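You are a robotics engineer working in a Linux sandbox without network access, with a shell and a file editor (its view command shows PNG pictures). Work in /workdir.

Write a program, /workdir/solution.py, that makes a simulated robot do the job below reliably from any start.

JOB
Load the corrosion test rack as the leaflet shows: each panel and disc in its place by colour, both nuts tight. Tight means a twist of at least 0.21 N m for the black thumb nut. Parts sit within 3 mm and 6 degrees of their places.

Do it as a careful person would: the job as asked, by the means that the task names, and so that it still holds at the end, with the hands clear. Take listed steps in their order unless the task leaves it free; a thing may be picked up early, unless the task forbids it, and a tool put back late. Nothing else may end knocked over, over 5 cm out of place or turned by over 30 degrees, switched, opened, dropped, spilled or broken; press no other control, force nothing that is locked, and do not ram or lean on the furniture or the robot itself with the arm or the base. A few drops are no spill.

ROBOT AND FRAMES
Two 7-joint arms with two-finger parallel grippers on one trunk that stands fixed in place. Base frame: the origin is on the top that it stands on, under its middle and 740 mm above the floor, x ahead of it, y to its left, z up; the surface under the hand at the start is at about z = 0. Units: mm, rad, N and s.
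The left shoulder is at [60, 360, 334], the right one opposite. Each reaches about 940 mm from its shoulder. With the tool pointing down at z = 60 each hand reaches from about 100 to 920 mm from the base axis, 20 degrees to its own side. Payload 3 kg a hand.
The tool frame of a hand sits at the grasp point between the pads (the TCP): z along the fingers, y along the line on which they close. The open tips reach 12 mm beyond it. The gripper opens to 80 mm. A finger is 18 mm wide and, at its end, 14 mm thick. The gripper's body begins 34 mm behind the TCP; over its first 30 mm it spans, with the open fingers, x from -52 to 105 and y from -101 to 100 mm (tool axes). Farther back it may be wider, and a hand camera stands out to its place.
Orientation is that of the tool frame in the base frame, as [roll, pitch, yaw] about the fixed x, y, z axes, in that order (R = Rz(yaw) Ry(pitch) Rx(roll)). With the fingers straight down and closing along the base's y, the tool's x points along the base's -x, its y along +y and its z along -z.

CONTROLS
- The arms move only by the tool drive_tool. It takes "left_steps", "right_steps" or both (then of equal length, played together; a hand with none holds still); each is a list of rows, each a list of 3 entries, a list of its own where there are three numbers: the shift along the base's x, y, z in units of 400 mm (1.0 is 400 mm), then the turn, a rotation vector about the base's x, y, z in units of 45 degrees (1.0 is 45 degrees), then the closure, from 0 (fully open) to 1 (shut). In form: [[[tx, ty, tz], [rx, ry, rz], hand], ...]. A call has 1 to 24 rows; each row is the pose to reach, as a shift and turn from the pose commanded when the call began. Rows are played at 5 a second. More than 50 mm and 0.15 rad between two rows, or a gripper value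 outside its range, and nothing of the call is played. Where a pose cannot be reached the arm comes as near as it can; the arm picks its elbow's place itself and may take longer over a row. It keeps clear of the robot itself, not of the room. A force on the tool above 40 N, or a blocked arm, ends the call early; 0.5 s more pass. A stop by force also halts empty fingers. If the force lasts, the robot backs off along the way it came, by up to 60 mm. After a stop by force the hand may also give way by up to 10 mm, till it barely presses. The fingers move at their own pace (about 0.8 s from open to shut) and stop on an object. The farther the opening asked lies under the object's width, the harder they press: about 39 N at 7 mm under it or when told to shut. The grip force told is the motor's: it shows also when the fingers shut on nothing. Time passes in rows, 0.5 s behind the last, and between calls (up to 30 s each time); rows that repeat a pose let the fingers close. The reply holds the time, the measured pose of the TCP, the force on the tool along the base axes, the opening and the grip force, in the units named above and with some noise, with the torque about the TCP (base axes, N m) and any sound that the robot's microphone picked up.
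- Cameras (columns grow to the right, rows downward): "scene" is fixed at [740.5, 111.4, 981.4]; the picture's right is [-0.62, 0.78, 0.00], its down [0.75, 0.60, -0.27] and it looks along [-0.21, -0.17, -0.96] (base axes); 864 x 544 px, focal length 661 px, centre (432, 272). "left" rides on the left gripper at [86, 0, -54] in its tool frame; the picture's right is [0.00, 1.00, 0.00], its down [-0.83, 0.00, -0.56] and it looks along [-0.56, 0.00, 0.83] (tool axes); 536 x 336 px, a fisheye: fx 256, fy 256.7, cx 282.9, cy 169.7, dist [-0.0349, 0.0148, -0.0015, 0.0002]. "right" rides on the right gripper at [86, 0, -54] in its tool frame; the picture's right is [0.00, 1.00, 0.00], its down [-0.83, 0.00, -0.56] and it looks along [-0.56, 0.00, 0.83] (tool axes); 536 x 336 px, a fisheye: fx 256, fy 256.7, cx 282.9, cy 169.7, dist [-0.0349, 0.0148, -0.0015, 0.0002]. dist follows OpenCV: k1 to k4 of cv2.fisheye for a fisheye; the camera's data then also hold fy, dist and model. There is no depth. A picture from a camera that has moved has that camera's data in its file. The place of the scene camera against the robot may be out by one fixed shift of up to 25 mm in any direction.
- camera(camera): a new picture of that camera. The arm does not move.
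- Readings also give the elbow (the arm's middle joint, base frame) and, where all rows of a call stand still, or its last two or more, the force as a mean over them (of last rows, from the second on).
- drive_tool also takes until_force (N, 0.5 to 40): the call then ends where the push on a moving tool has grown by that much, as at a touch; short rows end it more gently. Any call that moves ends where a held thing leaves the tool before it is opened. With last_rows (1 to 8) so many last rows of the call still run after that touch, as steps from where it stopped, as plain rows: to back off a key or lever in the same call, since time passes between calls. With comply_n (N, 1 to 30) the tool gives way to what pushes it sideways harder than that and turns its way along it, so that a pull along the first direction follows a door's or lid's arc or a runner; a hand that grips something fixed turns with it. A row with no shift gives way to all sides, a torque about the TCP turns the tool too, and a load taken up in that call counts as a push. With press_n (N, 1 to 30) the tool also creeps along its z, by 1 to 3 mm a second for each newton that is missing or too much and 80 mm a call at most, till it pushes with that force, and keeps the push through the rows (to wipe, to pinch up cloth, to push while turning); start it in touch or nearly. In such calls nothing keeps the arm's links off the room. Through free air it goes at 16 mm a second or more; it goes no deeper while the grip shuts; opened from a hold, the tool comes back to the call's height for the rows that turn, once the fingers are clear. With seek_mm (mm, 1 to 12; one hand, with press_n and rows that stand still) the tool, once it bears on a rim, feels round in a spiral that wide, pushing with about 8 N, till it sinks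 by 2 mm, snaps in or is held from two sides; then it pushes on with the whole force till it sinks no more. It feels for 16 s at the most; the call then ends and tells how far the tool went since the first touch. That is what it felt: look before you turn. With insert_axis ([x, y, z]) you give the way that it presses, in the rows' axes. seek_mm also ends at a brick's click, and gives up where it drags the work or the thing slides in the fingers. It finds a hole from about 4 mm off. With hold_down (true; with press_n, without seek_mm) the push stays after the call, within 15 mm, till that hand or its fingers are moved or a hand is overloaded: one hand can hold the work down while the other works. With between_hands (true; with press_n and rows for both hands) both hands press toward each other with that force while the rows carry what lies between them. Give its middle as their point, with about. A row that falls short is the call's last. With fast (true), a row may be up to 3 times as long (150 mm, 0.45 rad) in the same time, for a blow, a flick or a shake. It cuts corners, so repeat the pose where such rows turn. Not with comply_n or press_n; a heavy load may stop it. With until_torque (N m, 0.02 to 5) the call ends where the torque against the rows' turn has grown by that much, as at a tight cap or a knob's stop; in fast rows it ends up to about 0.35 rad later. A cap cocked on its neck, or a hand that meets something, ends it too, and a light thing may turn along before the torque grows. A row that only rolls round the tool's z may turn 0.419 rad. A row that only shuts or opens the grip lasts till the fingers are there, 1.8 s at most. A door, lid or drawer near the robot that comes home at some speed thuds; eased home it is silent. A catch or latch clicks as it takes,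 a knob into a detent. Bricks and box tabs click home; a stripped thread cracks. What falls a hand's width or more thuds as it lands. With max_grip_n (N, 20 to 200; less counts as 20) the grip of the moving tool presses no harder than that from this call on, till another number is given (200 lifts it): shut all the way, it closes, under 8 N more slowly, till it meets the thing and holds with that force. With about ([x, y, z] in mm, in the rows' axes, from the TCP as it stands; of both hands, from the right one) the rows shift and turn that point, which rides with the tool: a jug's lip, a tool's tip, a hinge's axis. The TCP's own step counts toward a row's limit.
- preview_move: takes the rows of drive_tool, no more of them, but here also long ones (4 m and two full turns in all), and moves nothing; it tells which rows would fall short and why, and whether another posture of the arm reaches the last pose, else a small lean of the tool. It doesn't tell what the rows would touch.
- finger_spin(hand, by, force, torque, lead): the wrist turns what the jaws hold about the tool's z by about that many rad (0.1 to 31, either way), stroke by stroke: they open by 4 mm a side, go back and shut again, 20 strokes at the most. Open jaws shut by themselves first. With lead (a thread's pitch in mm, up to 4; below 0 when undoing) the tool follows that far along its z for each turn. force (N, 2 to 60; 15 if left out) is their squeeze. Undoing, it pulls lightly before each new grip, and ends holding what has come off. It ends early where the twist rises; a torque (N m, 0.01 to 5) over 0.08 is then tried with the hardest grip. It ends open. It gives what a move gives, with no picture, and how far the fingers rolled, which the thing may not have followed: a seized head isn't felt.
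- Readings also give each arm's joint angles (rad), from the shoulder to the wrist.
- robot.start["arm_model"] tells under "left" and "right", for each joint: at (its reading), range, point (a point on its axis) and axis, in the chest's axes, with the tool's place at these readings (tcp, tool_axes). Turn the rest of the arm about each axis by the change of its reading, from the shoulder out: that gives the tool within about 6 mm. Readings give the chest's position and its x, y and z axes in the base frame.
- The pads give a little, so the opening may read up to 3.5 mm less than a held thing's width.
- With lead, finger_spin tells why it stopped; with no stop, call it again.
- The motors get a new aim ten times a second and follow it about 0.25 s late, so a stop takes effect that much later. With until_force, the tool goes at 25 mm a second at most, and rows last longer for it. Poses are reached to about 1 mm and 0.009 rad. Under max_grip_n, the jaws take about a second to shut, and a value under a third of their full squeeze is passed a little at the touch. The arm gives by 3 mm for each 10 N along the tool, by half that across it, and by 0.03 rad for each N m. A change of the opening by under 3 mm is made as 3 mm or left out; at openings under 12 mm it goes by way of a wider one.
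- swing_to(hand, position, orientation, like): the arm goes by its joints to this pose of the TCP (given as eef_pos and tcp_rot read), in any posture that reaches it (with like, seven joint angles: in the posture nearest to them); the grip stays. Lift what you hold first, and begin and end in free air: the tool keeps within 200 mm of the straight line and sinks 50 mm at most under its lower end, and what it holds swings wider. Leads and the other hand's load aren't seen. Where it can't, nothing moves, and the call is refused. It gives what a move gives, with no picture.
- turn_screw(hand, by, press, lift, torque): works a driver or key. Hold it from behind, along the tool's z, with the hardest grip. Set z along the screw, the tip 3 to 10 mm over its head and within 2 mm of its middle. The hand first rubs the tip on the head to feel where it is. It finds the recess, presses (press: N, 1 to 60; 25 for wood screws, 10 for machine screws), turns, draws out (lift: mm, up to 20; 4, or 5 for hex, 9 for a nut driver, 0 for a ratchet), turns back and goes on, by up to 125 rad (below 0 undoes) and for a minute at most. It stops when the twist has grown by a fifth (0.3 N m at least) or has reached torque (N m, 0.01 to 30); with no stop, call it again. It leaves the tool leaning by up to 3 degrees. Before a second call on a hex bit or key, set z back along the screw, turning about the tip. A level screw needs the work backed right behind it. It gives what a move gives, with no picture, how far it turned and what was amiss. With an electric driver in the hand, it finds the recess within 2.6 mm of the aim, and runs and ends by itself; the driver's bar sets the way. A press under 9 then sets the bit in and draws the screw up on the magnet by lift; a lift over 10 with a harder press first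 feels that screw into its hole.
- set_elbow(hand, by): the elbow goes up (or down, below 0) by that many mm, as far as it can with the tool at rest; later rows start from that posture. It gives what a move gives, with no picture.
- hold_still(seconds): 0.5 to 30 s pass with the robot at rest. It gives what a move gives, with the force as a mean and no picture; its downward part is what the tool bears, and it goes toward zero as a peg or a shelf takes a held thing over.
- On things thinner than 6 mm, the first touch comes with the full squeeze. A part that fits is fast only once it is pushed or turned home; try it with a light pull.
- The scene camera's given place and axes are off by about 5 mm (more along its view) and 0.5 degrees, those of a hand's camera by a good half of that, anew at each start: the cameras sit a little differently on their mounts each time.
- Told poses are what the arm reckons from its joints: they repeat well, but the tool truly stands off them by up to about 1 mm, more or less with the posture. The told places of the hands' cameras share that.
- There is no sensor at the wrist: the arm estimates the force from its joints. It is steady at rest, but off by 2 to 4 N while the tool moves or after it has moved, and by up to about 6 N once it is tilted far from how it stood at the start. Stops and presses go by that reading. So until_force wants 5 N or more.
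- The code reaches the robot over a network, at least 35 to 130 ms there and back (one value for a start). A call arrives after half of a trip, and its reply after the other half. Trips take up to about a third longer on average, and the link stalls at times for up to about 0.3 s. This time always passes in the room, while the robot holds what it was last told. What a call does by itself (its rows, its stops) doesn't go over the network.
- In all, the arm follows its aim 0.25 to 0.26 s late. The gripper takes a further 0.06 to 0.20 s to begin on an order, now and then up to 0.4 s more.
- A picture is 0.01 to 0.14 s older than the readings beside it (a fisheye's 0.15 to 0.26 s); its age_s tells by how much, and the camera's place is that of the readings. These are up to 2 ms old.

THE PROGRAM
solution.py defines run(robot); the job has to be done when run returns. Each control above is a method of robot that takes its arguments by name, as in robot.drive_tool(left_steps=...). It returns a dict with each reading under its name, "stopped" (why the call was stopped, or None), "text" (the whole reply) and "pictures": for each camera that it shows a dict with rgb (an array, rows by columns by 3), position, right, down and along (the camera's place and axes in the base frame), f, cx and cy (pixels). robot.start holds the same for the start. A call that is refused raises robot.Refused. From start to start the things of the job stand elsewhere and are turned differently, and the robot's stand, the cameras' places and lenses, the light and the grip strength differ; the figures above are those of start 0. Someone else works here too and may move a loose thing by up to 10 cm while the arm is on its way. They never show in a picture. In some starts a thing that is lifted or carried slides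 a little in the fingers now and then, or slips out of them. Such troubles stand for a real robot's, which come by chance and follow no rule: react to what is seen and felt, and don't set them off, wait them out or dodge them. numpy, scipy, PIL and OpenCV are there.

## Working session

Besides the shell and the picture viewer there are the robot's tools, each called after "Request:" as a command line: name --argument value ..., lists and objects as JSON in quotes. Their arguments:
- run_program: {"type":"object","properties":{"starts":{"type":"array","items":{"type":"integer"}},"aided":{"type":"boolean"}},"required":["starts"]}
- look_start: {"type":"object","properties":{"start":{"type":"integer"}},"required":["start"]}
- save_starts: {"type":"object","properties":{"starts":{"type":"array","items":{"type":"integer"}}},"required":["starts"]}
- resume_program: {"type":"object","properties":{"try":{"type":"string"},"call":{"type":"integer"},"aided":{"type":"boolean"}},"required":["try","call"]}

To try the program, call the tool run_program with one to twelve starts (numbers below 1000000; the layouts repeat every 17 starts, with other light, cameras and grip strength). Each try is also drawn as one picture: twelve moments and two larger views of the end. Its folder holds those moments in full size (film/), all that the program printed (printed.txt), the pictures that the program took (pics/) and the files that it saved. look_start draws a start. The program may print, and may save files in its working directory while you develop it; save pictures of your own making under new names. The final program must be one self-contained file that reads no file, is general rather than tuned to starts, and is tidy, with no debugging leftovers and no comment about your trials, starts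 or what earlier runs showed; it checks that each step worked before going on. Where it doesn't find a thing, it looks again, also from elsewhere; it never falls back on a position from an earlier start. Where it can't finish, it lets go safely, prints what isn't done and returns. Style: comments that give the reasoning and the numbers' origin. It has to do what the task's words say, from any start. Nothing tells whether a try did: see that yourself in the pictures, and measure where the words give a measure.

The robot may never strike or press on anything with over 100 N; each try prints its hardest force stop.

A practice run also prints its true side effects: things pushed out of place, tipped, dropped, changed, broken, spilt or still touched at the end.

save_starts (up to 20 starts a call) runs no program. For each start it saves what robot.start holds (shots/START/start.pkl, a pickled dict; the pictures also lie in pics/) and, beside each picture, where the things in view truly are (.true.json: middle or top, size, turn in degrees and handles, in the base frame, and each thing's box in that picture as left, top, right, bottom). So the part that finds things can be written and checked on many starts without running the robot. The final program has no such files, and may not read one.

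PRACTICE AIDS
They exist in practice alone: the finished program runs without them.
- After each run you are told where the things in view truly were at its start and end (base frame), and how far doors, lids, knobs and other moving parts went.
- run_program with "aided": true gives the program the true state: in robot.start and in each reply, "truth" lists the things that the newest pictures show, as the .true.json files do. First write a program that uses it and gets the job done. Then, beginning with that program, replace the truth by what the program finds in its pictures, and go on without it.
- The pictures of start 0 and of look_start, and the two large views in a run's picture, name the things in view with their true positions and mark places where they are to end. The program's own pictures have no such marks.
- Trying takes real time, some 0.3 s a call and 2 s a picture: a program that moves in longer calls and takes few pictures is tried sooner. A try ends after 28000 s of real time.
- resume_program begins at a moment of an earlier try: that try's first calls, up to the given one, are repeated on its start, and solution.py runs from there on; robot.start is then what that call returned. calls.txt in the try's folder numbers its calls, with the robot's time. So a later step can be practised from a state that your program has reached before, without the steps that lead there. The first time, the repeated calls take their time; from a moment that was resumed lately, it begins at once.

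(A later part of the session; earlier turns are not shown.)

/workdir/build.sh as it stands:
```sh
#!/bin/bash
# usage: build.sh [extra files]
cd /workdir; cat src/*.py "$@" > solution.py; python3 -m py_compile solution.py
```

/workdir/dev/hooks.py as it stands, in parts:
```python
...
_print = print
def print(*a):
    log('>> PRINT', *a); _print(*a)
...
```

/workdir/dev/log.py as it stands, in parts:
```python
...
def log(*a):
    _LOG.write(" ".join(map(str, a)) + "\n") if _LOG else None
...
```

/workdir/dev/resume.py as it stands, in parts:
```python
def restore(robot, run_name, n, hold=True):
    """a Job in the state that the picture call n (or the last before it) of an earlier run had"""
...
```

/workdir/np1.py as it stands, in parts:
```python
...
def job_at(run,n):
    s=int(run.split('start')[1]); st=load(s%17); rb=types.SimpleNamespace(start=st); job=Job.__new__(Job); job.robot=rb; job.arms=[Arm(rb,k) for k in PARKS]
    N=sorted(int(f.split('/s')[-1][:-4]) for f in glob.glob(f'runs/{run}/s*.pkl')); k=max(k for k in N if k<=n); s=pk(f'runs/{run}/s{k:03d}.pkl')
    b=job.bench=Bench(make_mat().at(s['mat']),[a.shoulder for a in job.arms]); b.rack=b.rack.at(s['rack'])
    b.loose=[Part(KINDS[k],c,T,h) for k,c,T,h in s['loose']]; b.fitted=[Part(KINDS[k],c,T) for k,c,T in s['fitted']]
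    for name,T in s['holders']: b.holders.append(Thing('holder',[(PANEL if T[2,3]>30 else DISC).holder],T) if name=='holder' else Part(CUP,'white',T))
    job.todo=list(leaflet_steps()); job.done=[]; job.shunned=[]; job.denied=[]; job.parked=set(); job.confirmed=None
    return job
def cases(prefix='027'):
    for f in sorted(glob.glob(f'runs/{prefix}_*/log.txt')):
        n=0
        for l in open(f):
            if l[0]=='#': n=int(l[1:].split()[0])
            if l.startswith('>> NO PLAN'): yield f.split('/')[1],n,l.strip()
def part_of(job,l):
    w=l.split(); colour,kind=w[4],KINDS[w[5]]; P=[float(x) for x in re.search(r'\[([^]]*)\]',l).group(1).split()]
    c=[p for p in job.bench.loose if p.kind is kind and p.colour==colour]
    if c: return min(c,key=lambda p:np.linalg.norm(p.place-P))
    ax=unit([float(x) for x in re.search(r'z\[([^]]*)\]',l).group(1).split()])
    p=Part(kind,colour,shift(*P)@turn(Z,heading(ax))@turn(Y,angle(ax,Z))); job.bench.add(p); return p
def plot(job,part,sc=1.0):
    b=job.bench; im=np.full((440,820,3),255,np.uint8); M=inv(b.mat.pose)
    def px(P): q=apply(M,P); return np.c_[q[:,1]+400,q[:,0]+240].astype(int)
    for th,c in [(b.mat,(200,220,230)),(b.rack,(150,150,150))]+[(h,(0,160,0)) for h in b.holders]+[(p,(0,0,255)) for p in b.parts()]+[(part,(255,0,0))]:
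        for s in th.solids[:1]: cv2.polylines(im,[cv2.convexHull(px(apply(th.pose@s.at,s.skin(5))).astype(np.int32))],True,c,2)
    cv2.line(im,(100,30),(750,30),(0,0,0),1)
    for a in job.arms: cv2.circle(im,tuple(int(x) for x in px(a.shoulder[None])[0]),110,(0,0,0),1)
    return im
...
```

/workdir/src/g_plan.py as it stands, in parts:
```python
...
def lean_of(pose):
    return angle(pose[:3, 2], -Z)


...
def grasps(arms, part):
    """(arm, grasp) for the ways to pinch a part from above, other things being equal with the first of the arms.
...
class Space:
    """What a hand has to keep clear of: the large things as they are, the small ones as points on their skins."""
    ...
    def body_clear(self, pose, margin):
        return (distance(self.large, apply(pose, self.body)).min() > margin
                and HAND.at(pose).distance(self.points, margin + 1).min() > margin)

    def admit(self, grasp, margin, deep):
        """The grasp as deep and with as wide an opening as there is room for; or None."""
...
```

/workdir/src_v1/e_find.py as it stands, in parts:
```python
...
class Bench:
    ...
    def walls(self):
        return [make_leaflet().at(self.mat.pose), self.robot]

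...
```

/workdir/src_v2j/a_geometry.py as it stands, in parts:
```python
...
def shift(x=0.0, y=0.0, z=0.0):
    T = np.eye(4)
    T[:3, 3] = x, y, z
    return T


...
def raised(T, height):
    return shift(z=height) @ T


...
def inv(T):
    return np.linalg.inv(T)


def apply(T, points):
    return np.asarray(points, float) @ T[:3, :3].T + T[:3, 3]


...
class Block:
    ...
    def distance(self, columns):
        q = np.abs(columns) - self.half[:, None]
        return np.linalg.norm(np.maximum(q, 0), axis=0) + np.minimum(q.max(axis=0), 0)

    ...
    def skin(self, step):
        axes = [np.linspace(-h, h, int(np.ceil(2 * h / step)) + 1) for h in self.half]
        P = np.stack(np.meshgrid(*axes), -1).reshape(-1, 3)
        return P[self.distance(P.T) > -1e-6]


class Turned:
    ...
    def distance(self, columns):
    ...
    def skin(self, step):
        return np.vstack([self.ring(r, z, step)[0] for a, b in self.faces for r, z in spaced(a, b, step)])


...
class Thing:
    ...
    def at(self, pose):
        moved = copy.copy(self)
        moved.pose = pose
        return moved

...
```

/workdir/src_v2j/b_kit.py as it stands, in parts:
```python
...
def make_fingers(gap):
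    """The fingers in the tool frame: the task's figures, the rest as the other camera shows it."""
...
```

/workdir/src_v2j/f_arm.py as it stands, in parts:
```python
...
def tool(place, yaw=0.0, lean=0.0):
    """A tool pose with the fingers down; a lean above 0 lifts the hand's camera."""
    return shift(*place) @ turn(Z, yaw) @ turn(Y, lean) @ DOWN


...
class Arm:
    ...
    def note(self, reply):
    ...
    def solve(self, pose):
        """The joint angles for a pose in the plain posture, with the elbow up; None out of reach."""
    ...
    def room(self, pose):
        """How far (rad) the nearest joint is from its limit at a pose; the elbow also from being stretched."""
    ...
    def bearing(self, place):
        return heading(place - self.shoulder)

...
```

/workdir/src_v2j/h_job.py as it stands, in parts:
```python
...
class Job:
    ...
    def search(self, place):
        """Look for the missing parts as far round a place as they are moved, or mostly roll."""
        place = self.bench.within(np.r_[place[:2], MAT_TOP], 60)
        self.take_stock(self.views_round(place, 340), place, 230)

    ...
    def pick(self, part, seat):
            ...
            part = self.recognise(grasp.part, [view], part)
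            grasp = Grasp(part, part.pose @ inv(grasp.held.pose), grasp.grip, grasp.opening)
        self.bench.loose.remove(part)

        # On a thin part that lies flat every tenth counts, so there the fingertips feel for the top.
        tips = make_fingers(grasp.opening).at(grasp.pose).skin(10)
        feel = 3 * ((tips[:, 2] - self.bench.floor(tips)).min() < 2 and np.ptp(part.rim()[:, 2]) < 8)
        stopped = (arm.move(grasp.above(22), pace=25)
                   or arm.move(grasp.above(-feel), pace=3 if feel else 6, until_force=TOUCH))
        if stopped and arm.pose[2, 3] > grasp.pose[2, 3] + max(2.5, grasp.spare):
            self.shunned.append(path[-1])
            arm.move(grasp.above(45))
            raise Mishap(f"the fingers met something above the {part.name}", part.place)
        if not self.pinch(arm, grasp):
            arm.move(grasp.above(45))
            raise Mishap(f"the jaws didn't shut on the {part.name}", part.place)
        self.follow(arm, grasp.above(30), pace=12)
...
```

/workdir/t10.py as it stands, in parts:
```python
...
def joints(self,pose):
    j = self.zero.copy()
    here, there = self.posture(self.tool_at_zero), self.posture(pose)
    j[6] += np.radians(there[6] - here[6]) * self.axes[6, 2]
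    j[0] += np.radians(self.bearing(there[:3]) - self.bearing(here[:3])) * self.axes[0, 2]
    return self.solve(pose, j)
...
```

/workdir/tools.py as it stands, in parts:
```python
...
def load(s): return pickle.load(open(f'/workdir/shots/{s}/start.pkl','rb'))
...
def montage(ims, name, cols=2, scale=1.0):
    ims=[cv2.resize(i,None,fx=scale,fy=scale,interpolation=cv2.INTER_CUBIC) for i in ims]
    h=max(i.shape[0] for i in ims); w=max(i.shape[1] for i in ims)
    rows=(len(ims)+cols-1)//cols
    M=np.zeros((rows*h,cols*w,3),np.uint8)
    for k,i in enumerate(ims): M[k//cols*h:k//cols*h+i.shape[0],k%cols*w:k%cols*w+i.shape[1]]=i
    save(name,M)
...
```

```bash
cd /workdir && grep -E '^#(18[2-9]|19[0-9]|20[0-9]|21[0-9]|220|259|3[2-9][0-9]) ' runs/045_start166/log.txt | sed 's/ T-\?0\.[0-9]*//; s/until_force/uf/; s/stopped in //; s/ F\[[^]]*\]//' | cut -c1-170 | grep -v 'REFUSED\|fall short'; grep '>>' runs/045_start166/log.txt | tail -9 | cut -c1-200; python3 -c "
import pickle; s=pickle.load(open('shots/0/start.pkl','rb')); print(s['arm_model']['left']['range'], s['arm_model']['right']['range'])"
```

```text
#182 t403 drive l n20  p[388.1, 223.3, 150.0] q[0.6, -0.2, -0.2, 2.9, -0.3, 0.5, -1.4] gap11.1/0  
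#183 camera left
#185 t408 drive l n21  p[375.6, 214.1, 150.0] q[0.4, -0.2, 0.0, 2.8, 0.1, 0.6, 0.3] gap11.1/0  
#186 camera left
#188 t413 drive l n18  p[385.1, 216.3, 119.7] q[0.7, -0.1, -0.3, 2.9, 0.3, 0.3, -1.5] gap17.0/0  
#189 t414 drive l n2  p[384.4, 216.2, 96.7] q[0.8, 0.0, -0.3, 2.9, 0.5, 0.2, -1.6] gap17.0/0  
#190 t415 drive l n5 uf=9 p[384.6, 216.0, 74.4] q[0.8, 0.1, -0.2, 2.8, 0.8, 0.2, -1.8] gap17.0/0  
#191 t416 drive l n1 max_grip_n=200.0 p[384.5, 216.0, 74.4] q[0.8, 0.1, -0.2, 2.8, 0.8, 0.2, -1.8] gap3.1/25  
#192 t418 drive l n4  p[384.4, 215.6, 104.3] q[0.8, -0.0, -0.3, 2.9, 0.4, 0.3, -1.6] gap3.1/25  
#194 t422 drive l n12  p[387.1, 53.3, 140.3] q[2.8, -0.3, -1.9, 2.8, 0.8, -0.4, -1.6] gap3.1/25  
#195 camera left
#196 t424 drive l n6 uf=9 p[392.6, 53.0, 119.3] q[2.9, -0.5, -1.9, 2.7, 0.9, -0.5, -1.9] gap3.1/25  
#197 t425 drive l n2  p[392.7, 53.1, 119.2] q[2.9, -0.5, -1.9, 2.7, 0.9, -0.5, -1.9] gap3.1/25  
#198 t427 drive l n6 uf=9 p[397.1, 52.6, 108.4] q[2.9, -0.6, -2.0, 2.7, 0.9, -0.6, -2.0] gap3.1/25  
#199 t428 drive l n5 uf=18 p[396.9, 60.2, 108.9] q[2.8, -0.6, -1.9, 2.7, 0.9, -0.6, -1.9] gap3.1/25  
#200 t429 drive l n7 uf=18 p[397.8, 59.3, 109.3] q[2.8, -0.6, -1.9, 2.6, 1.1, -0.6, -2.1] gap3.1/25  
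#201 t430 drive l n7 uf=18 p[397.2, 59.0, 109.6] q[2.9, -0.6, -1.9, 2.6, 1.1, -0.6, -2.1] gap3.1/26  
#202 t431 drive l n7 uf=9 p[397.5, 59.3, 109.9] q[2.9, -0.6, -1.9, 2.6, 1.1, -0.6, -2.1] gap3.1/25  
#203 t432 drive l n3  p[394.0, 60.3, 120.9] q[2.9, -0.5, -1.9, 2.6, 1.2, -0.5, -2.1] gap3.1/25  
#205 t434 drive l n6  p[394.2, 60.1, 277.6] q[2.3, -0.3, -1.3, 2.3, 2.5, -0.6, -3.4] gap3.1/25  
#208 t437 drive l n7  p[385.9, 53.4, 140.0] q[2.7, -0.5, -1.8, 2.7, 1.1, -0.5, -2.0] gap3.1/25  
#209 t438 set_e l n0 by=300 p[386.0, 53.5, 140.1] q[2.8, -0.3, -1.9, 2.7, 1.0, -0.4, -1.8] gap3.1/25  
#210 camera left
#211 t440 drive l n2  p[390.1, 52.6, 141.3] q[2.8, -0.3, -1.9, 2.7, 1.0, -0.4, -1.8] gap3.1/26  
#212 t443 drive l n18 uf=9 p[400.0, 53.2, 116.8] q[2.9, -0.5, -2.0, 2.7, 1.0, -0.5, -1.9] gap3.1/25 row 13: TOUCH 
#213 t444 drive l n2  p[396.3, 52.0, 121.1] q[2.8, -0.5, -1.9, 2.7, 1.0, -0.5, -1.9] gap3.1/25  
#214 t445 drive l n2 uf=9 p[392.7, 51.8, 119.2] q[2.8, -0.5, -1.9, 2.7, 1.0, -0.5, -1.9] gap3.1/25  
#215 t446 drive l n2  p[392.8, 51.8, 119.3] q[2.8, -0.5, -1.9, 2.7, 1.0, -0.5, -1.9] gap3.1/25  
#216 t447 drive l n6 uf=9 p[396.4, 52.9, 108.7] q[2.9, -0.6, -2.0, 2.7, 0.9, -0.6, -2.0] gap3.1/25  
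#217 t449 drive l n5 uf=18 p[396.7, 62.0, 108.8] q[2.8, -0.6, -1.9, 2.7, 0.9, -0.6, -1.9] gap3.1/25  
#218 t450 drive l n7 uf=18 p[397.3, 60.3, 108.7] q[2.9, -0.6, -1.9, 2.7, 1.1, -0.6, -2.1] gap3.1/25  
#219 t451 drive l n8 uf=18 p[397.7, 60.2, 109.8] q[2.9, -0.6, -1.9, 2.6, 1.1, -0.6, -2.1] gap3.1/25  
#220 t452 drive l n8 uf=9 p[397.8, 60.6, 109.9] q[2.9, -0.6, -1.9, 2.6, 1.1, -0.6, -2.1] gap3.1/25  
#259 t497 drive l n6  p[394.1, 62.3, 277.4] q[2.2, -0.3, -1.3, 2.3, 2.5, -0.6, -3.4] gap3.1/25  
#320 t519 drive l n3  p[394.2, 62.6, 278.7] q[2.2, -0.3, -1.3, 2.3, 2.5, -0.6, -3.4] gap3.1/25  
#324 t520 drive l n3  p[394.2, 62.6, 278.7] q[2.2, -0.3, -1.3, 2.3, 2.5, -0.6, -3.4] gap3.1/25  
#328 t522 drive l n3  p[394.2, 62.6, 278.7] q[2.2, -0.3, -1.3, 2.3, 2.5, -0.6, -3.4] gap3.1/25  
#332 t524 drive l n3  p[394.2, 62.6, 278.7] q[2.2, -0.3, -1.3, 2.3, 2.5, -0.6, -3.4] gap3.1/25  
#336 t525 drive l n3  p[394.2, 62.6, 278.7] q[2.2, -0.3, -1.3, 2.3, 2.5, -0.6, -3.4] gap3.1/25  
#340 t526 drive l n3  p[394.2, 62.6, 278.7] q[2.2, -0.3, -1.3, 2.3, 2.5, -0.6, -3.4] gap3.1/25  
#344 t528 drive l n3  p[394.2, 62.6, 278.7] q[2.2, -0.3, -1.3, 2.3, 2.5, -0.6, -3.4] gap3.1/25  
#348 t529 drive l n3  p[394.2, 62.6, 278.7] q[2.2, -0.3, -1.3, 2.3, 2.5, -0.6, -3.4] gap3.1/25  
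#352 t531 drive l n3  p[394.2, 62.6, 278.7] q[2.2, -0.3, -1.3, 2.3, 2.5, -0.6, -3.4] gap3.1/25  
#356 t532 drive l n3  p[394.2, 62.6, 278.7] q[2.2, -0.3, -1.3, 2.3, 2.5, -0.6, -3.4] gap3.1/25  
#359 t538 drive l n23  p[603.0, 311.6, 190.8] q[2.0, -0.8, -1.8, 2.0, 2.5, -0.4, -2.1] gap3.1/25  
#360 t539 drive l n5  p[615.1, 325.4, 80.4] q[2.2, -1.0, -2.1, 2.0, 2.3, -0.2, -1.9] gap3.1/25  
#361 t540 set_e l n0 by=300 p[615.1, 325.2, 80.5] q[2.2, -1.0, -2.1, 2.0, 2.3, -0.2, -1.9] gap3.1/25  
#362 t542 drive l n7 uf=6 p[615.1, 326.1, 59.2] q[2.2, -1.0, -2.1, 2.0, 2.3, -0.2, -1.9] gap3.1/25  
#363 t543 drive l n1  p[615.2, 326.1, 59.1] q[2.2, -1.0, -2.1, 2.0, 2.3, -0.2, -1.9] gap11.1/0  
#364 t544 drive l n2  p[615.1, 326.1, 59.1] q[2.2, -1.0, -2.1, 2.0, 2.3, -0.2, -1.9] gap11.1/0  
#365 t545 drive l n4  p[593.7, 347.2, 92.1] q[2.0, -1.0, -2.0, 2.1, 2.3, -0.3, -1.9] gap11.1/0  
#367 t547 drive l n7  p[594.0, 346.8, 257.3] q[1.8, -0.9, -1.6, 2.0, 2.5, -0.6, -1.9] gap11.1/0  
#368 t552 swing l n0 position=[559.61, 347.96, 380.0] orientation=[3.14, 0.0, 2.5] like=[-0.47, -0.2, 0.46, 2.14, 0.09, 1.18, -0.69] p[559.4, 347.9, 379.9] q[-0.4, -0.2, 
#370 t555 drive l n12  p[626.7, 343.3, 149.2] q[-0.4, 0.3, 0.4, 2.2, -0.3, 0.7, -1.4] gap11.1/0  
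#371 camera left
#373 t560 drive l n21  p[595.1, 302.4, 150.0] q[-0.1, 0.3, 0.2, 2.2, -0.0, 0.7, 0.4] gap11.1/0  
#374 camera left
#376 t566 drive l n21  p[614.5, 359.7, 149.3] q[-0.4, 0.3, 0.4, 2.2, -0.3, 0.7, -1.4] gap11.1/0  
#377 camera left
#379 t571 drive l n21  p[583.1, 318.0, 150.3] q[-0.1, 0.3, 0.2, 2.2, -0.0, 0.7, 0.4] gap11.1/0  
#380 camera left
#381 t581 drive r n1  p[380.1, -438.7, 330.2] q[-0.6, -0.7, 0.3, 2.7, 0.2, 1.2, -0.5] gap80.1/0  
#382 t582 drive l n1  p[583.0, 318.0, 150.2] q[-0.1, 0.3, 0.2, 2.2, -0.0, 0.7, 0.4] gap19.0/0  
#383 t585 drive l n15  p[380.1, 600.5, 329.8] q[-0.4, -0.5, -0.2, 2.5, -0.1, 1.1, -0.6] gap19.0/0  
>> sight [3.6 1.1 26.2] z[-0.13 -0.00 -0.99] h-90.4 agree 0.76 0.76 0.59 True rack [464.5 10.9 0.0] z[0.00 0.00 1.00] h-0.2 
>> LOWER blue panel in slot 3 False
>> PRINT Trying again: the blue panel in slot 3 won't go in.
>> find blue panel 2s 0.77 [614, 328, 9] t90
>> inspect blue panel [624.6 311.5 9.5] z[-0.55 0.83 0.00] h123.6 -> blue panel [613.6 328.2 9.0] z[-0.65 0.76 0.00] h80.7
>> SET DOWN blue panel [613.6 328.2 9.0] z[-0.65 0.76 0.00] h80.7
>> recognise blue panel [613.6 328.2 9.0] z[-0.65 0.76 0.00] h80.7 -> [613.9 328.1 8.5] z[-0.65 0.76 -0.00] h3.4 0.79
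>> NO PLAN 2s blue panel [613.6 328.2 9.0] z[-0.65 0.76 0.00] h80.7
>> PRINT Stopped: no hand can take the blue panel where it lies. Not done: blue panel in slot 3, green panel in slot 4, steel disc on stud 1, copper disc on stud 2, white spacer on stud 1, white space
[[-2.86234, 2.86234], [-1.72788, 1.72788], [-2.86234, 2.86234], [0.10472, 3.03687], [-2.86234, 2.86234], [-0.57596, 3.12414], [-3.64774, 2.07694]] [[-2.86234, 2.86234], [-1.72788, 1.72788], [-2.86234, 2.86234], [0.10472, 3.03687], [-2.86234, 2.86234], [-0.57596, 3.12414], [-3.64774, 2.07694]]
```

```bash
cd /workdir && cat > pq.py <<'E'
# joints during panel insertions
import glob,re,sys
for f in sorted(sum((glob.glob(f'runs/{p}_*/log.txt') for p in sys.argv[1:]),[])):
    L=open(f).read().split('\n'); s=int(f.split('start')[1].split('/')[0]); out=[]
    for i,l in enumerate(L):
        if l.startswith('>> LOWER') and 'panel' in l:
            j=max(k for k in range(i) if L[k].startswith('>> sight'))
            q=[eval(m.group(1)) for x in L[j-3:i] for m in [re.search(r' q(\[[^]]*\])',x)] if m]
            side=[x.split()[3] for x in L[j:i] if ' drive ' in x][-1]
            if max(abs(a[4]) for a in q)>1.2 or min(a[5] for a in q)<0.1: out.append(f"{l.split()[2][0]}{side} q5 {q[0][4]}>{q[-1][4]} q6 {q[0][5]}>{q[-1][5]} q3 {q[-1][2]}{'' if 'True' in l else ' FAIL'}")
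    sw=[x for x in L if 'swing' in x]
    print(s,'L',s%17,' | '.join(out[:4]),'swings',len(sw),'refused',sum('REFUSED' in x for x in sw))
E
python3 pq.py 036 038 041 045 | sort -k3 -n
```

```text
102 L 0 rl q5 -1.1>-1.0 q6 0.1>0.5 q3 0.3 | wl q5 -1.2>-1.0 q6 0.0>0.3 q3 0.1 | bl q5 -1.5>-1.3 q6 0.0>0.4 q3 0.5 | gl q5 -0.2>-0.2 q6 -0.1>0.1 q3 2.0 swings 1 refused 0
119 L 0 rl q5 -1.0>-0.9 q6 0.1>0.4 q3 0.1 | wl q5 -1.3>-1.0 q6 0.0>0.3 q3 0.2 | bl q5 -1.6>-1.2 q6 -0.0>0.3 q3 0.3 | gl q5 -0.6>-0.4 q6 -0.1>0.1 q3 2.0 swings 1 refused 0
153 L 0 rl q5 -1.0>-0.9 q6 0.1>0.4 q3 0.1 | wl q5 -1.3>-1.0 q6 0.0>0.3 q3 0.1 | bl q5 -1.6>-1.3 q6 0.0>0.4 q3 0.6 | gl q5 2.2>2.7 q6 0.0>-0.2 q3 -0.3 swings 1 refused 0
103 L 1 rr q5 -0.9>-1.4 q6 -0.1>-0.3 q3 2.7 | wr q5 -1.3>-1.8 q6 0.1>0.1 q3 0.9 | br q5 -1.2>-1.8 q6 0.2>0.2 q3 0.9 | gr q5 -1.0>-1.8 q6 0.1>0.2 q3 1.0 swings 4 refused 0
120 L 1 rr q5 -1.5>-1.7 q6 0.1>0.1 q3 0.9 | wr q5 -1.3>-1.8 q6 0.2>0.1 q3 0.8 | br q5 -1.2>-1.8 q6 0.2>0.1 q3 0.7 | gr q5 -0.9>-1.0 q6 0.1>-0.4 q3 2.5 swings 3 refused 0
154 L 1 rr q5 -1.5>-1.7 q6 0.1>0.0 q3 0.7 | wr q5 -1.3>-1.8 q6 0.2>0.1 q3 0.7 | br q5 -1.2>-1.8 q6 0.3>0.1 q3 0.7 | gr q5 -1.1>-1.9 q6 0.2>0.0 q3 0.6 swings 3 refused 0
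104 L 2 rr q5 -1.5>-1.7 q6 0.1>0.1 q3 0.9 | wr q5 -1.3>-1.8 q6 0.1>0.1 q3 0.8 | br q5 -1.2>-1.8 q6 0.2>0.1 q3 0.8 | gr q5 -1.0>-1.9 q6 0.2>0.1 q3 0.8 swings 6 refused 0
121 L 2 rr q5 -0.5>-1.5 q6 -0.1>-0.4 q3 2.4 | wr q5 -1.3>-1.8 q6 0.2>0.1 q3 0.7 | br q5 -1.2>-1.8 q6 0.2>0.1 q3 0.6 | gr q5 -1.0>-1.8 q6 0.2>0.1 q3 0.9 swings 4 refused 0
155 L 2 rr q5 -1.5>-2.0 q6 0.1>-0.1 q3 0.1 | wr q5 -1.3>-1.8 q6 0.2>0.1 q3 0.8 | br q5 -1.2>-1.8 q6 0.2>0.1 q3 0.7 | gr q5 -1.0>-1.9 q6 0.2>0.1 q3 0.8 swings 3 refused 0
105 L 3 bl q5 -0.3>-0.3 q6 0.1>0.4 q3 -0.4 | gl q5 -0.9>-0.8 q6 0.1>0.4 q3 0.0 swings 1 refused 0
122 L 3 bl q5 -0.3>-0.3 q6 0.1>0.4 q3 -0.4 | gl q5 -1.0>-0.8 q6 0.1>0.4 q3 0.0 swings 1 refused 0
156 L 3 bl q5 -0.3>-0.3 q6 0.1>0.4 q3 -0.4 | gl q5 -1.0>-0.8 q6 0.1>0.4 q3 0.1 swings 0 refused 0
123 L 4 wl q5 -0.7>-0.6 q6 0.1>0.4 q3 -0.1 | bl q5 -1.2>-1.0 q6 0.1>0.4 q3 0.2 | gl q5 -1.3>-1.1 q6 -0.0>0.3 q3 0.1 swings 0 refused 0
157 L 4 wl q5 -0.7>-0.6 q6 0.1>0.4 q3 -0.2 | bl q5 -1.0>-0.8 q6 0.0>0.3 q3 -0.1 | gl q5 -1.4>-1.1 q6 0.0>0.3 q3 0.2 swings 1 refused 0
107 L 5 rr q5 -0.5>-1.5 q6 -0.1>-0.4 q3 2.4 | wr q5 -1.3>-1.8 q6 0.1>0.1 q3 0.8 | br q5 -1.2>-1.8 q6 0.2>0.1 q3 0.7 | gr q5 -1.1>-2.1 q6 0.2>-0.1 q3 0.3 swings 3 refused 0
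124 L 5 rr q5 -0.4>-1.2 q6 -0.1>-0.3 q3 2.7 | wr q5 -1.3>-1.8 q6 0.1>0.1 q3 0.9 | br q5 -1.2>-1.8 q6 0.2>0.1 q3 0.7 | gr q5 -1.1>-2.1 q6 0.2>-0.1 q3 0.2 swings 3 refused 0
158 L 5 rr q5 -0.4>-1.5 q6 -0.1>-0.5 q3 2.2 | wr q5 -1.3>-1.8 q6 0.1>0.1 q3 0.9 | br q5 -1.2>-1.8 q6 0.3>0.1 q3 0.7 | gr q5 -1.1>-2.1 q6 0.2>-0.1 q3 0.3 swings 3 refused 0
125 L 6 wl q5 -0.6>-0.5 q6 0.1>0.4 q3 -0.3 | bl q5 -1.0>-0.9 q6 0.0>0.3 q3 -0.0 | gl q5 -1.4>-1.1 q6 0.0>0.3 q3 0.2 swings 0 refused 0
159 L 6 wl q5 -0.7>-0.6 q6 0.1>0.4 q3 -0.2 | bl q5 -0.9>-0.7 q6 0.0>0.3 q3 -0.2 | gl q5 -1.4>-1.1 q6 0.0>0.3 q3 0.1 swings 1 refused 0
126 L 7 rr q5 -1.5>-1.7 q6 0.1>0.0 q3 0.8 | wr q5 -1.3>-1.8 q6 0.1>0.1 q3 0.8 | br q5 -1.2>-1.8 q6 0.2>0.1 q3 0.7 | gr q5 -1.1>-1.9 q6 0.2>0.0 q3 0.6 swings 4 refused 0
160 L 7 rr q5 -0.6>-1.3 q6 -0.1>-0.3 q3 2.7 | wr q5 -1.3>-1.8 q6 0.1>0.1 q3 0.9 | br q5 -1.2>-1.8 q6 0.2>0.1 q3 0.7 | gr q5 -1.0>-1.8 q6 0.2>0.0 q3 0.7 swings 3 refused 0
127 L 8 rr q5 -1.5>-1.7 q6 0.1>0.0 q3 0.7 | wr q5 -1.3>-1.8 q6 0.1>0.1 q3 0.9 | br q5 -1.2>-1.8 q6 0.2>0.1 q3 0.7 | gr q5 -1.1>-1.9 q6 0.2>0.0 q3 0.7 swings 4 refused 0
161 L 8 rr q5 -0.5>-1.3 q6 -0.1>-0.3 q3 2.7 | wr q5 -1.3>-1.8 q6 0.1>0.1 q3 0.8 | br q5 -1.2>-1.8 q6 0.2>0.1 q3 0.7 | gr q5 -1.1>-2.1 q6 0.2>-0.1 q3 0.3 swings 3 refused 0
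128 L 9 rr q5 -1.5>-1.7 q6 0.1>0.0 q3 0.6 | wr q5 -1.3>-1.8 q6 0.2>0.1 q3 0.8 | br q5 -1.2>-1.8 q6 0.2>0.1 q3 0.7 | gr q5 -1.0>-1.9 q6 0.1>0.2 q3 1.0 swings 4 refused 0
145 L 9 rr q5 -1.5>-1.1 q6 0.1>-0.2 q3 0.1 | wr q5 -1.3>-1.8 q6 0.1>0.1 q3 0.8 | br q5 -1.2>-1.8 q6 0.2>0.1 q3 0.7 | gr q5 -1.1>-2.1 q6 0.2>-0.1 q3 0.3 swings 3 refused 0
162 L 9 rr q5 -1.5>-1.7 q6 0.1>0.1 q3 0.9 | wr q5 -1.3>-1.8 q6 0.1>0.1 q3 0.9 | br q5 -1.2>-1.8 q6 0.2>0.1 q3 0.7 | gr q5 -1.0>-1.9 q6 0.2>0.0 q3 0.7 swings 4 refused 0
129 L 10 wl q5 -0.6>-0.6 q6 0.1>0.4 q3 -0.2 | bl q5 -1.1>-0.9 q6 0.1>0.4 q3 0.2 | gl q5 -1.3>-1.0 q6 -0.0>0.2 q3 -0.1 swings 1 refused 0
146 L 10 wl q5 -0.7>-0.6 q6 0.1>0.4 q3 -0.1 | bl q5 -1.1>-0.9 q6 0.1>0.4 q3 0.1 | gl q5 -1.3>-0.9 q6 -0.0>0.2 q3 -0.2 swings 0 refused 0
146 L 10 wl q5 -0.8>-0.7 q6 0.1>0.4 q3 -0.1 swings 0 refused 0
163 L 10 wl q5 -0.8>-0.7 q6 0.1>0.4 q3 -0.1 | bl q5 -1.0>-0.8 q6 0.0>0.3 q3 -0.1 | gl q5 -1.3>-1.0 q6 -0.0>0.3 q3 -0.1 swings 0 refused 0
113 L 11 rl q5 -1.2>-1.0 q6 0.2>0.5 q3 0.4 | wl q5 -1.3>-1.0 q6 0.0>0.4 q3 0.2 | bl q5 -1.1>-1.1 q6 0.1>0.5 q3 0.2 | gl q5 0.0>0.9 q6 -0.2>-0.0 q3 -0.8 swings 1 refused 0
130 L 11 rl q5 -1.0>-0.9 q6 0.1>0.4 q3 0.2 | wl q5 -1.2>-0.9 q6 0.0>0.3 q3 -0.1 | bl q5 -1.5>-1.2 q6 0.0>0.3 q3 0.4 | gl q5 -0.5>-0.4 q6 -0.0>0.1 q3 2.0 swings 1 refused 0
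147 L 11 rl q5 -0.7>-0.7 q6 0.0>0.3 q3 -0.2 | wl q5 -1.3>-1.1 q6 0.1>0.4 q3 0.2 | bl q5 -1.5>-1.2 q6 -0.0>0.3 q3 0.3 swings 1 refused 0
164 L 11 rl q5 -0.8>-0.7 q6 0.1>0.3 q3 -0.1 | wl q5 -1.3>-1.1 q6 0.1>0.4 q3 0.2 | bl q5 -1.5>-1.2 q6 -0.0>0.3 q3 0.3 | gl q5 -0.7>-0.5 q6 -0.0>0.1 q3 2.0 swings 1 refused 0
131 L 12 rr q5 -1.5>-1.7 q6 0.1>-0.2 q3 0.0 | wr q5 -1.3>-1.7 q6 0.1>0.1 q3 0.9 | br q5 -1.2>-1.8 q6 0.2>0.1 q3 0.7 | gr q5 -1.0>-1.8 q6 0.1>0.2 q3 1.0 swings 4 refused 0
148 L 12 rr q5 -1.5>-1.7 q6 0.1>0.2 q3 1.1 | wr q5 -1.3>-1.8 q6 0.2>0.0 q3 0.7 | br q5 -1.2>-1.7 q6 0.2>0.1 q3 0.6 | gr q5 -1.0>-1.8 q6 0.2>0.1 q3 0.9 swings 4 refused 0
165 L 12 rr q5 -1.5>-1.7 q6 0.1>0.0 q3 0.7 | wr q5 -1.3>-1.8 q6 0.2>0.1 q3 0.7 | br q5 -1.2>-1.8 q6 0.3>0.1 q3 0.6 | gr q5 -1.1>-1.9 q6 0.2>-0.0 q3 0.5 swings 4 refused 0
115 L 13 rl q5 -1.2>-1.0 q6 0.2>0.5 q3 0.4 | wl q5 -1.3>-1.1 q6 0.1>0.4 q3 0.3 | bl q5 -1.5>-1.3 q6 0.0>0.4 q3 0.6 | gl q5 2.0>2.4 q6 -0.1>-0.3 q3 -0.1 swings 1 refused 0
132 L 13 rl q5 -1.3>-1.2 q6 0.3>0.6 q3 0.6 | wl q5 -1.3>-1.1 q6 0.1>0.4 q3 0.4 | bl q5 -1.6>-1.4 q6 0.1>0.4 q3 0.8 | gl q5 0.1>0.0 q6 -0.1>0.1 q3 2.0 swings 1 refused 0
149 L 13 rl q5 -1.2>-1.1 q6 0.2>0.5 q3 0.5 | wl q5 -1.3>-1.1 q6 0.1>0.4 q3 0.3 | bl q5 -1.5>-1.3 q6 0.0>0.4 q3 0.6 | gl q5 -0.2>-0.1 q6 -0.1>0.1 q3 2.0 swings 1 refused 0
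166 L 13 rl q5 -1.1>-1.0 q6 0.1>0.5 q3 0.2 | wl q5 -1.2>-1.0 q6 0.0>0.3 q3 0.1 | bl q5 0.8>1.2 q6 -0.4>-0.5 q3 -1.9 FAIL | bl q5 1.1>1.1 q6 -0.5>-0.5 q3 -1.9 FAIL swings 29 refused 28
116 L 14 rr q5 -1.6>-1.1 q6 0.1>-0.1 q3 0.3 | br q5 -0.0>-1.8 q6 -0.0>0.2 q3 1.0 | gr q5 -1.2>-1.7 q6 0.3>0.1 q3 0.6 swings 3 refused 0
133 L 14 rr q5 -0.3>-1.6 q6 -0.2>-0.5 q3 2.4 | br q5 -0.2>-1.9 q6 -0.0>-0.0 q3 0.3 | gr q5 -1.2>-1.8 q6 0.3>0.0 q3 0.4 swings 2 refused 0
150 L 14 rr q5 -0.4>-1.6 q6 -0.1>-0.5 q3 2.4 | br q5 -0.2>-1.0 q6 -0.0>-0.3 q3 2.4 | gr q5 -1.2>-1.8 q6 0.3>0.0 q3 0.4 swings 2 refused 0
117 L 15 wr q5 -0.9>-1.3 q6 0.7>0.4 q3 0.5 | bl q5 -0.3>-0.3 q6 0.1>0.4 q3 -0.4 | gl q5 -0.5>-0.5 q6 0.0>0.3 q3 -0.4 swings 0 refused 0
134 L 15 wr q5 -0.9>-1.3 q6 0.7>0.4 q3 0.5 | bl q5 -0.4>-0.4 q6 0.1>0.4 q3 -0.3 | gl q5 -1.0>-0.8 q6 0.1>0.4 q3 0.1 swings 0 refused 0
151 L 15 wr q5 -0.9>-1.4 q6 0.7>0.4 q3 0.5 | bl q5 -0.4>-0.4 q6 0.1>0.4 q3 -0.3 | gl q5 -0.5>-0.5 q6 0.0>0.3 q3 -0.3 swings 0 refused 0
152 L 16 rr q5 -0.6>-1.7 q6 -0.1>-0.4 q3 2.5 | br q5 -0.0>-1.8 q6 -0.0>0.2 q3 1.0 | gr q5 -1.2>-1.7 q6 0.3>0.1 q3 0.7 swings 2 refused 0
```

```bash
cd /workdir; cat > exp/e42.py <<'E'
def experiment(robot):
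    job = restore(robot, '045_start166', 195); arm = job.arms[1]
    _print(arm.joints, arm.pose[:3,3])
    def attempt(name, pose, like):
        try:
            kw = {} if like is None else {'like': list(map(float, like))}
            r = robot.swing_to(hand='left', position=pose[:3, 3].tolist(), orientation=Rotation.from_matrix(pose[:3, :3]).as_euler("xyz").tolist(), **kw)
            arm.note(r); arm.aim = arm.pose; _print(name, 'OK', arm.joints.round(2)); return True
        except robot.Refused as e:
            _print(name, str(e)[:30]); return False
    def goal(deg, r, z):
        place = np.r_[arm.shoulder[:2] + r * np.array([np.cos(np.radians(deg)), np.sin(np.radians(deg))]), z]
        return tool(place, arm.bearing(place) + arm.mid_roll)
    attempt('same+10', raised(arm.pose, 10), arm.joints)
    for deg, r, z in ((-42, 500, 380), (-42, 500, 280), (-42, 600, 380), (-42, 500, 480), (-20, 500, 380), (0, 500, 380), (0, 600, 380)):
        g = goal(deg, r, z); q = arm.solve(g)
        if attempt(f'{deg} {r} {z} {q.round(1)}', g, q): break
E
./build.sh dev/log.py dev/hooks.py dev/resume.py exp/e42.py; cat > np5.py <<'E'
from np1 import *
for run,n,l in cases('045'):
    job=job_at(run,n); p=part_of(job,l); sp=Space(job.bench,p); why=Counter(); job.todo=job.todo[len(job.bench.fitted):]
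    for arm,gr in grasps(job.arms,p):
        if not sp.body_clear(gr.pose,6): k='leaflet' if distance(job.bench.walls[:1],apply(gr.pose,sp.body)).min()<6 else 'body-large' if distance(sp.large,apply(gr.pose,sp.body)).min()<6 else 'body-small'
        elif not sp.admit(gr,1.5,False): k='fingers'
        elif min(arm.room(gr.pose),arm.room(raised(gr.pose,130)))<=0.1: k='reach'
        else: k='onward'
        why[k,gr.grip.width]+=1
        if k in('fingers','onward') and gr.grip.width==48 and arm.side=='left':
            f=make_fingers(56).at(gr.pose@shift(z=-gr.spare)); print(k,round(lean_of(gr.pose)),distance(sp.large,f.skin(10)).min().round(1),f.distance(sp.points,8).min().round(1))
    print(run,n,p.name,apply(inv(job.bench.mat.pose),p.place).round(1),round(p.tilt),dict(why))
    montage([plot(job,p)],'m.png',1,1)
E
python3 np5.py
```

```text
onward 0 1.0 8.0
fingers 7 -0.2 8.0
fingers 8 -0.2 8.0
fingers 15 -1.3 8.0
fingers 15 -1.3 8.0
fingers 22 -2.4 8.0
fingers 23 -2.5 8.0
fingers 30 -3.5 8.0
fingers 7 -0.2 8.0
fingers 8 -0.2 8.0
fingers 15 -1.4 8.0
fingers 15 -1.4 8.0
fingers 22 -2.5 8.0
fingers 30 -3.5 8.0
045_start166 380 blue panel [109.  316.7   9. ] 90 {('reach', 48): 3, ('fingers', 48): 26, ('onward', 48): 1, ('body-small', 48): 10, ('body-large', 48): 20}
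```

Request:
resume_program --try "045_start166" --call 205

```text
start 166: the program ran to its end; ended at 436 s after 10 calls; force stops 0; side effects: salt panel blue is still touched; picture: runs/046_start166/film.png
truly, at the start (base frame, mm): steel disc middle [465.0, -246.0, 20.0], turned 90.0 degrees; nylon spacer middle [356.0, -130.0, 16.0], turned 93.0 degrees; copper disc middle [390.0, -312.0, 20.0], turned 90.0 degrees; nylon spacer middle [447.0, -452.0, 8.0], turned 76.0 degrees; brass disc middle [390.0, -180.0, 20.0], turned 90.0 degrees; nylon spacer middle [569.0, -159.0, 16.0], turned 92.0 degrees; steel disc middle [465.0, -312.0, 20.0], turned 90.0 degrees; nylon spacer middle [545.0, -408.0, 8.0], turned 34.0 degrees; copper disc middle [465.0, -180.0, 20.0], turned 90.0 degrees; nylon spacer middle [648.0, -189.0, 16.0], turned 159.0 degrees; brass disc middle [390.0, -246.0, 20.0], turned 90.0 degrees; nylon spacer middle [553.0, -276.0, 16.0], turned 50.0 degrees; red scribed panel middle [385.0, 300.0, 48.0], turned 90.0 degrees; white scribed panel middle [460.0, 215.0, 48.0], turned 90.0 degrees; blue scribed panel middle [385.0, 215.0, 48.0], turned 90.0 degrees; green scribed panel middle [460.0, 300.0, 48.0], turned 90.0 degrees
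truly, at the end (base frame, mm): steel disc middle [465.0, -246.0, 20.0], turned 90.0 degrees; nylon spacer middle [356.0, -130.0, 16.0], turned 93.0 degrees; copper disc middle [390.0, -312.0, 20.0], turned 90.0 degrees; nylon spacer middle [447.0, -452.0, 8.0], turned 76.0 degrees; brass disc middle [390.0, -180.0, 20.0], turned 90.0 degrees; nylon spacer middle [569.0, -159.0, 16.0], turned 92.0 degrees; steel disc middle [465.0, -312.0, 20.0], turned 90.0 degrees; nylon spacer middle [545.0, -408.0, 8.0], turned 34.0 degrees; copper disc middle [465.0, -180.0, 20.0], turned 90.0 degrees; nylon spacer middle [648.0, -189.0, 16.0], turned 159.0 degrees; brass disc middle [390.0, -246.0, 20.0], turned 90.0 degrees; nylon spacer middle [553.0, -276.0, 16.0], turned 50.0 degrees; red scribed panel middle [410.0, -86.0, 69.0], turned 90.0 degrees; white scribed panel middle [410.0, -22.0, 69.0], turned 90.0 degrees; blue scribed panel middle [403.0, 53.0, 264.0], turned 85.0 degrees; green scribed panel middle [460.0, 300.0, 48.0], turned 90.0 degrees
[ 2.257 -0.309 -1.312  2.262  2.491 -0.571 -3.407] [394.6  60.  277.6]
same+10 OK [ 2.18 -0.26 -1.27  2.23  2.62 -0.57 -3.53]
-42 500 380 [ 0.7 -0.2  0.1  2.1  0.   1.2 -0.8] it found no way there; nothing
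-42 500 280 [ 0.7 -0.1  0.1  2.3  0.   0.9 -0.8] it found no way there; nothing
-42 600 380 [ 0.7  0.1  0.1  1.8 -0.   1.2 -0.8] it found no way there; nothing
-42 500 480 [ 0.7 -0.2  0.1  1.9  0.   1.4 -0.8] it found no way there; nothing
-20 500 380 [ 0.3 -0.2  0.1  2.1  0.   1.2 -0.8] it found no way there; nothing
0 500 380 [-0.1 -0.2  0.1  2.1  0.   1.2 -0.8] it found no way there; nothing
0 600 380 [-0.1  0.1  0.1  1.8 -0.   1.2 -0.8] it found no way there; nothing
```

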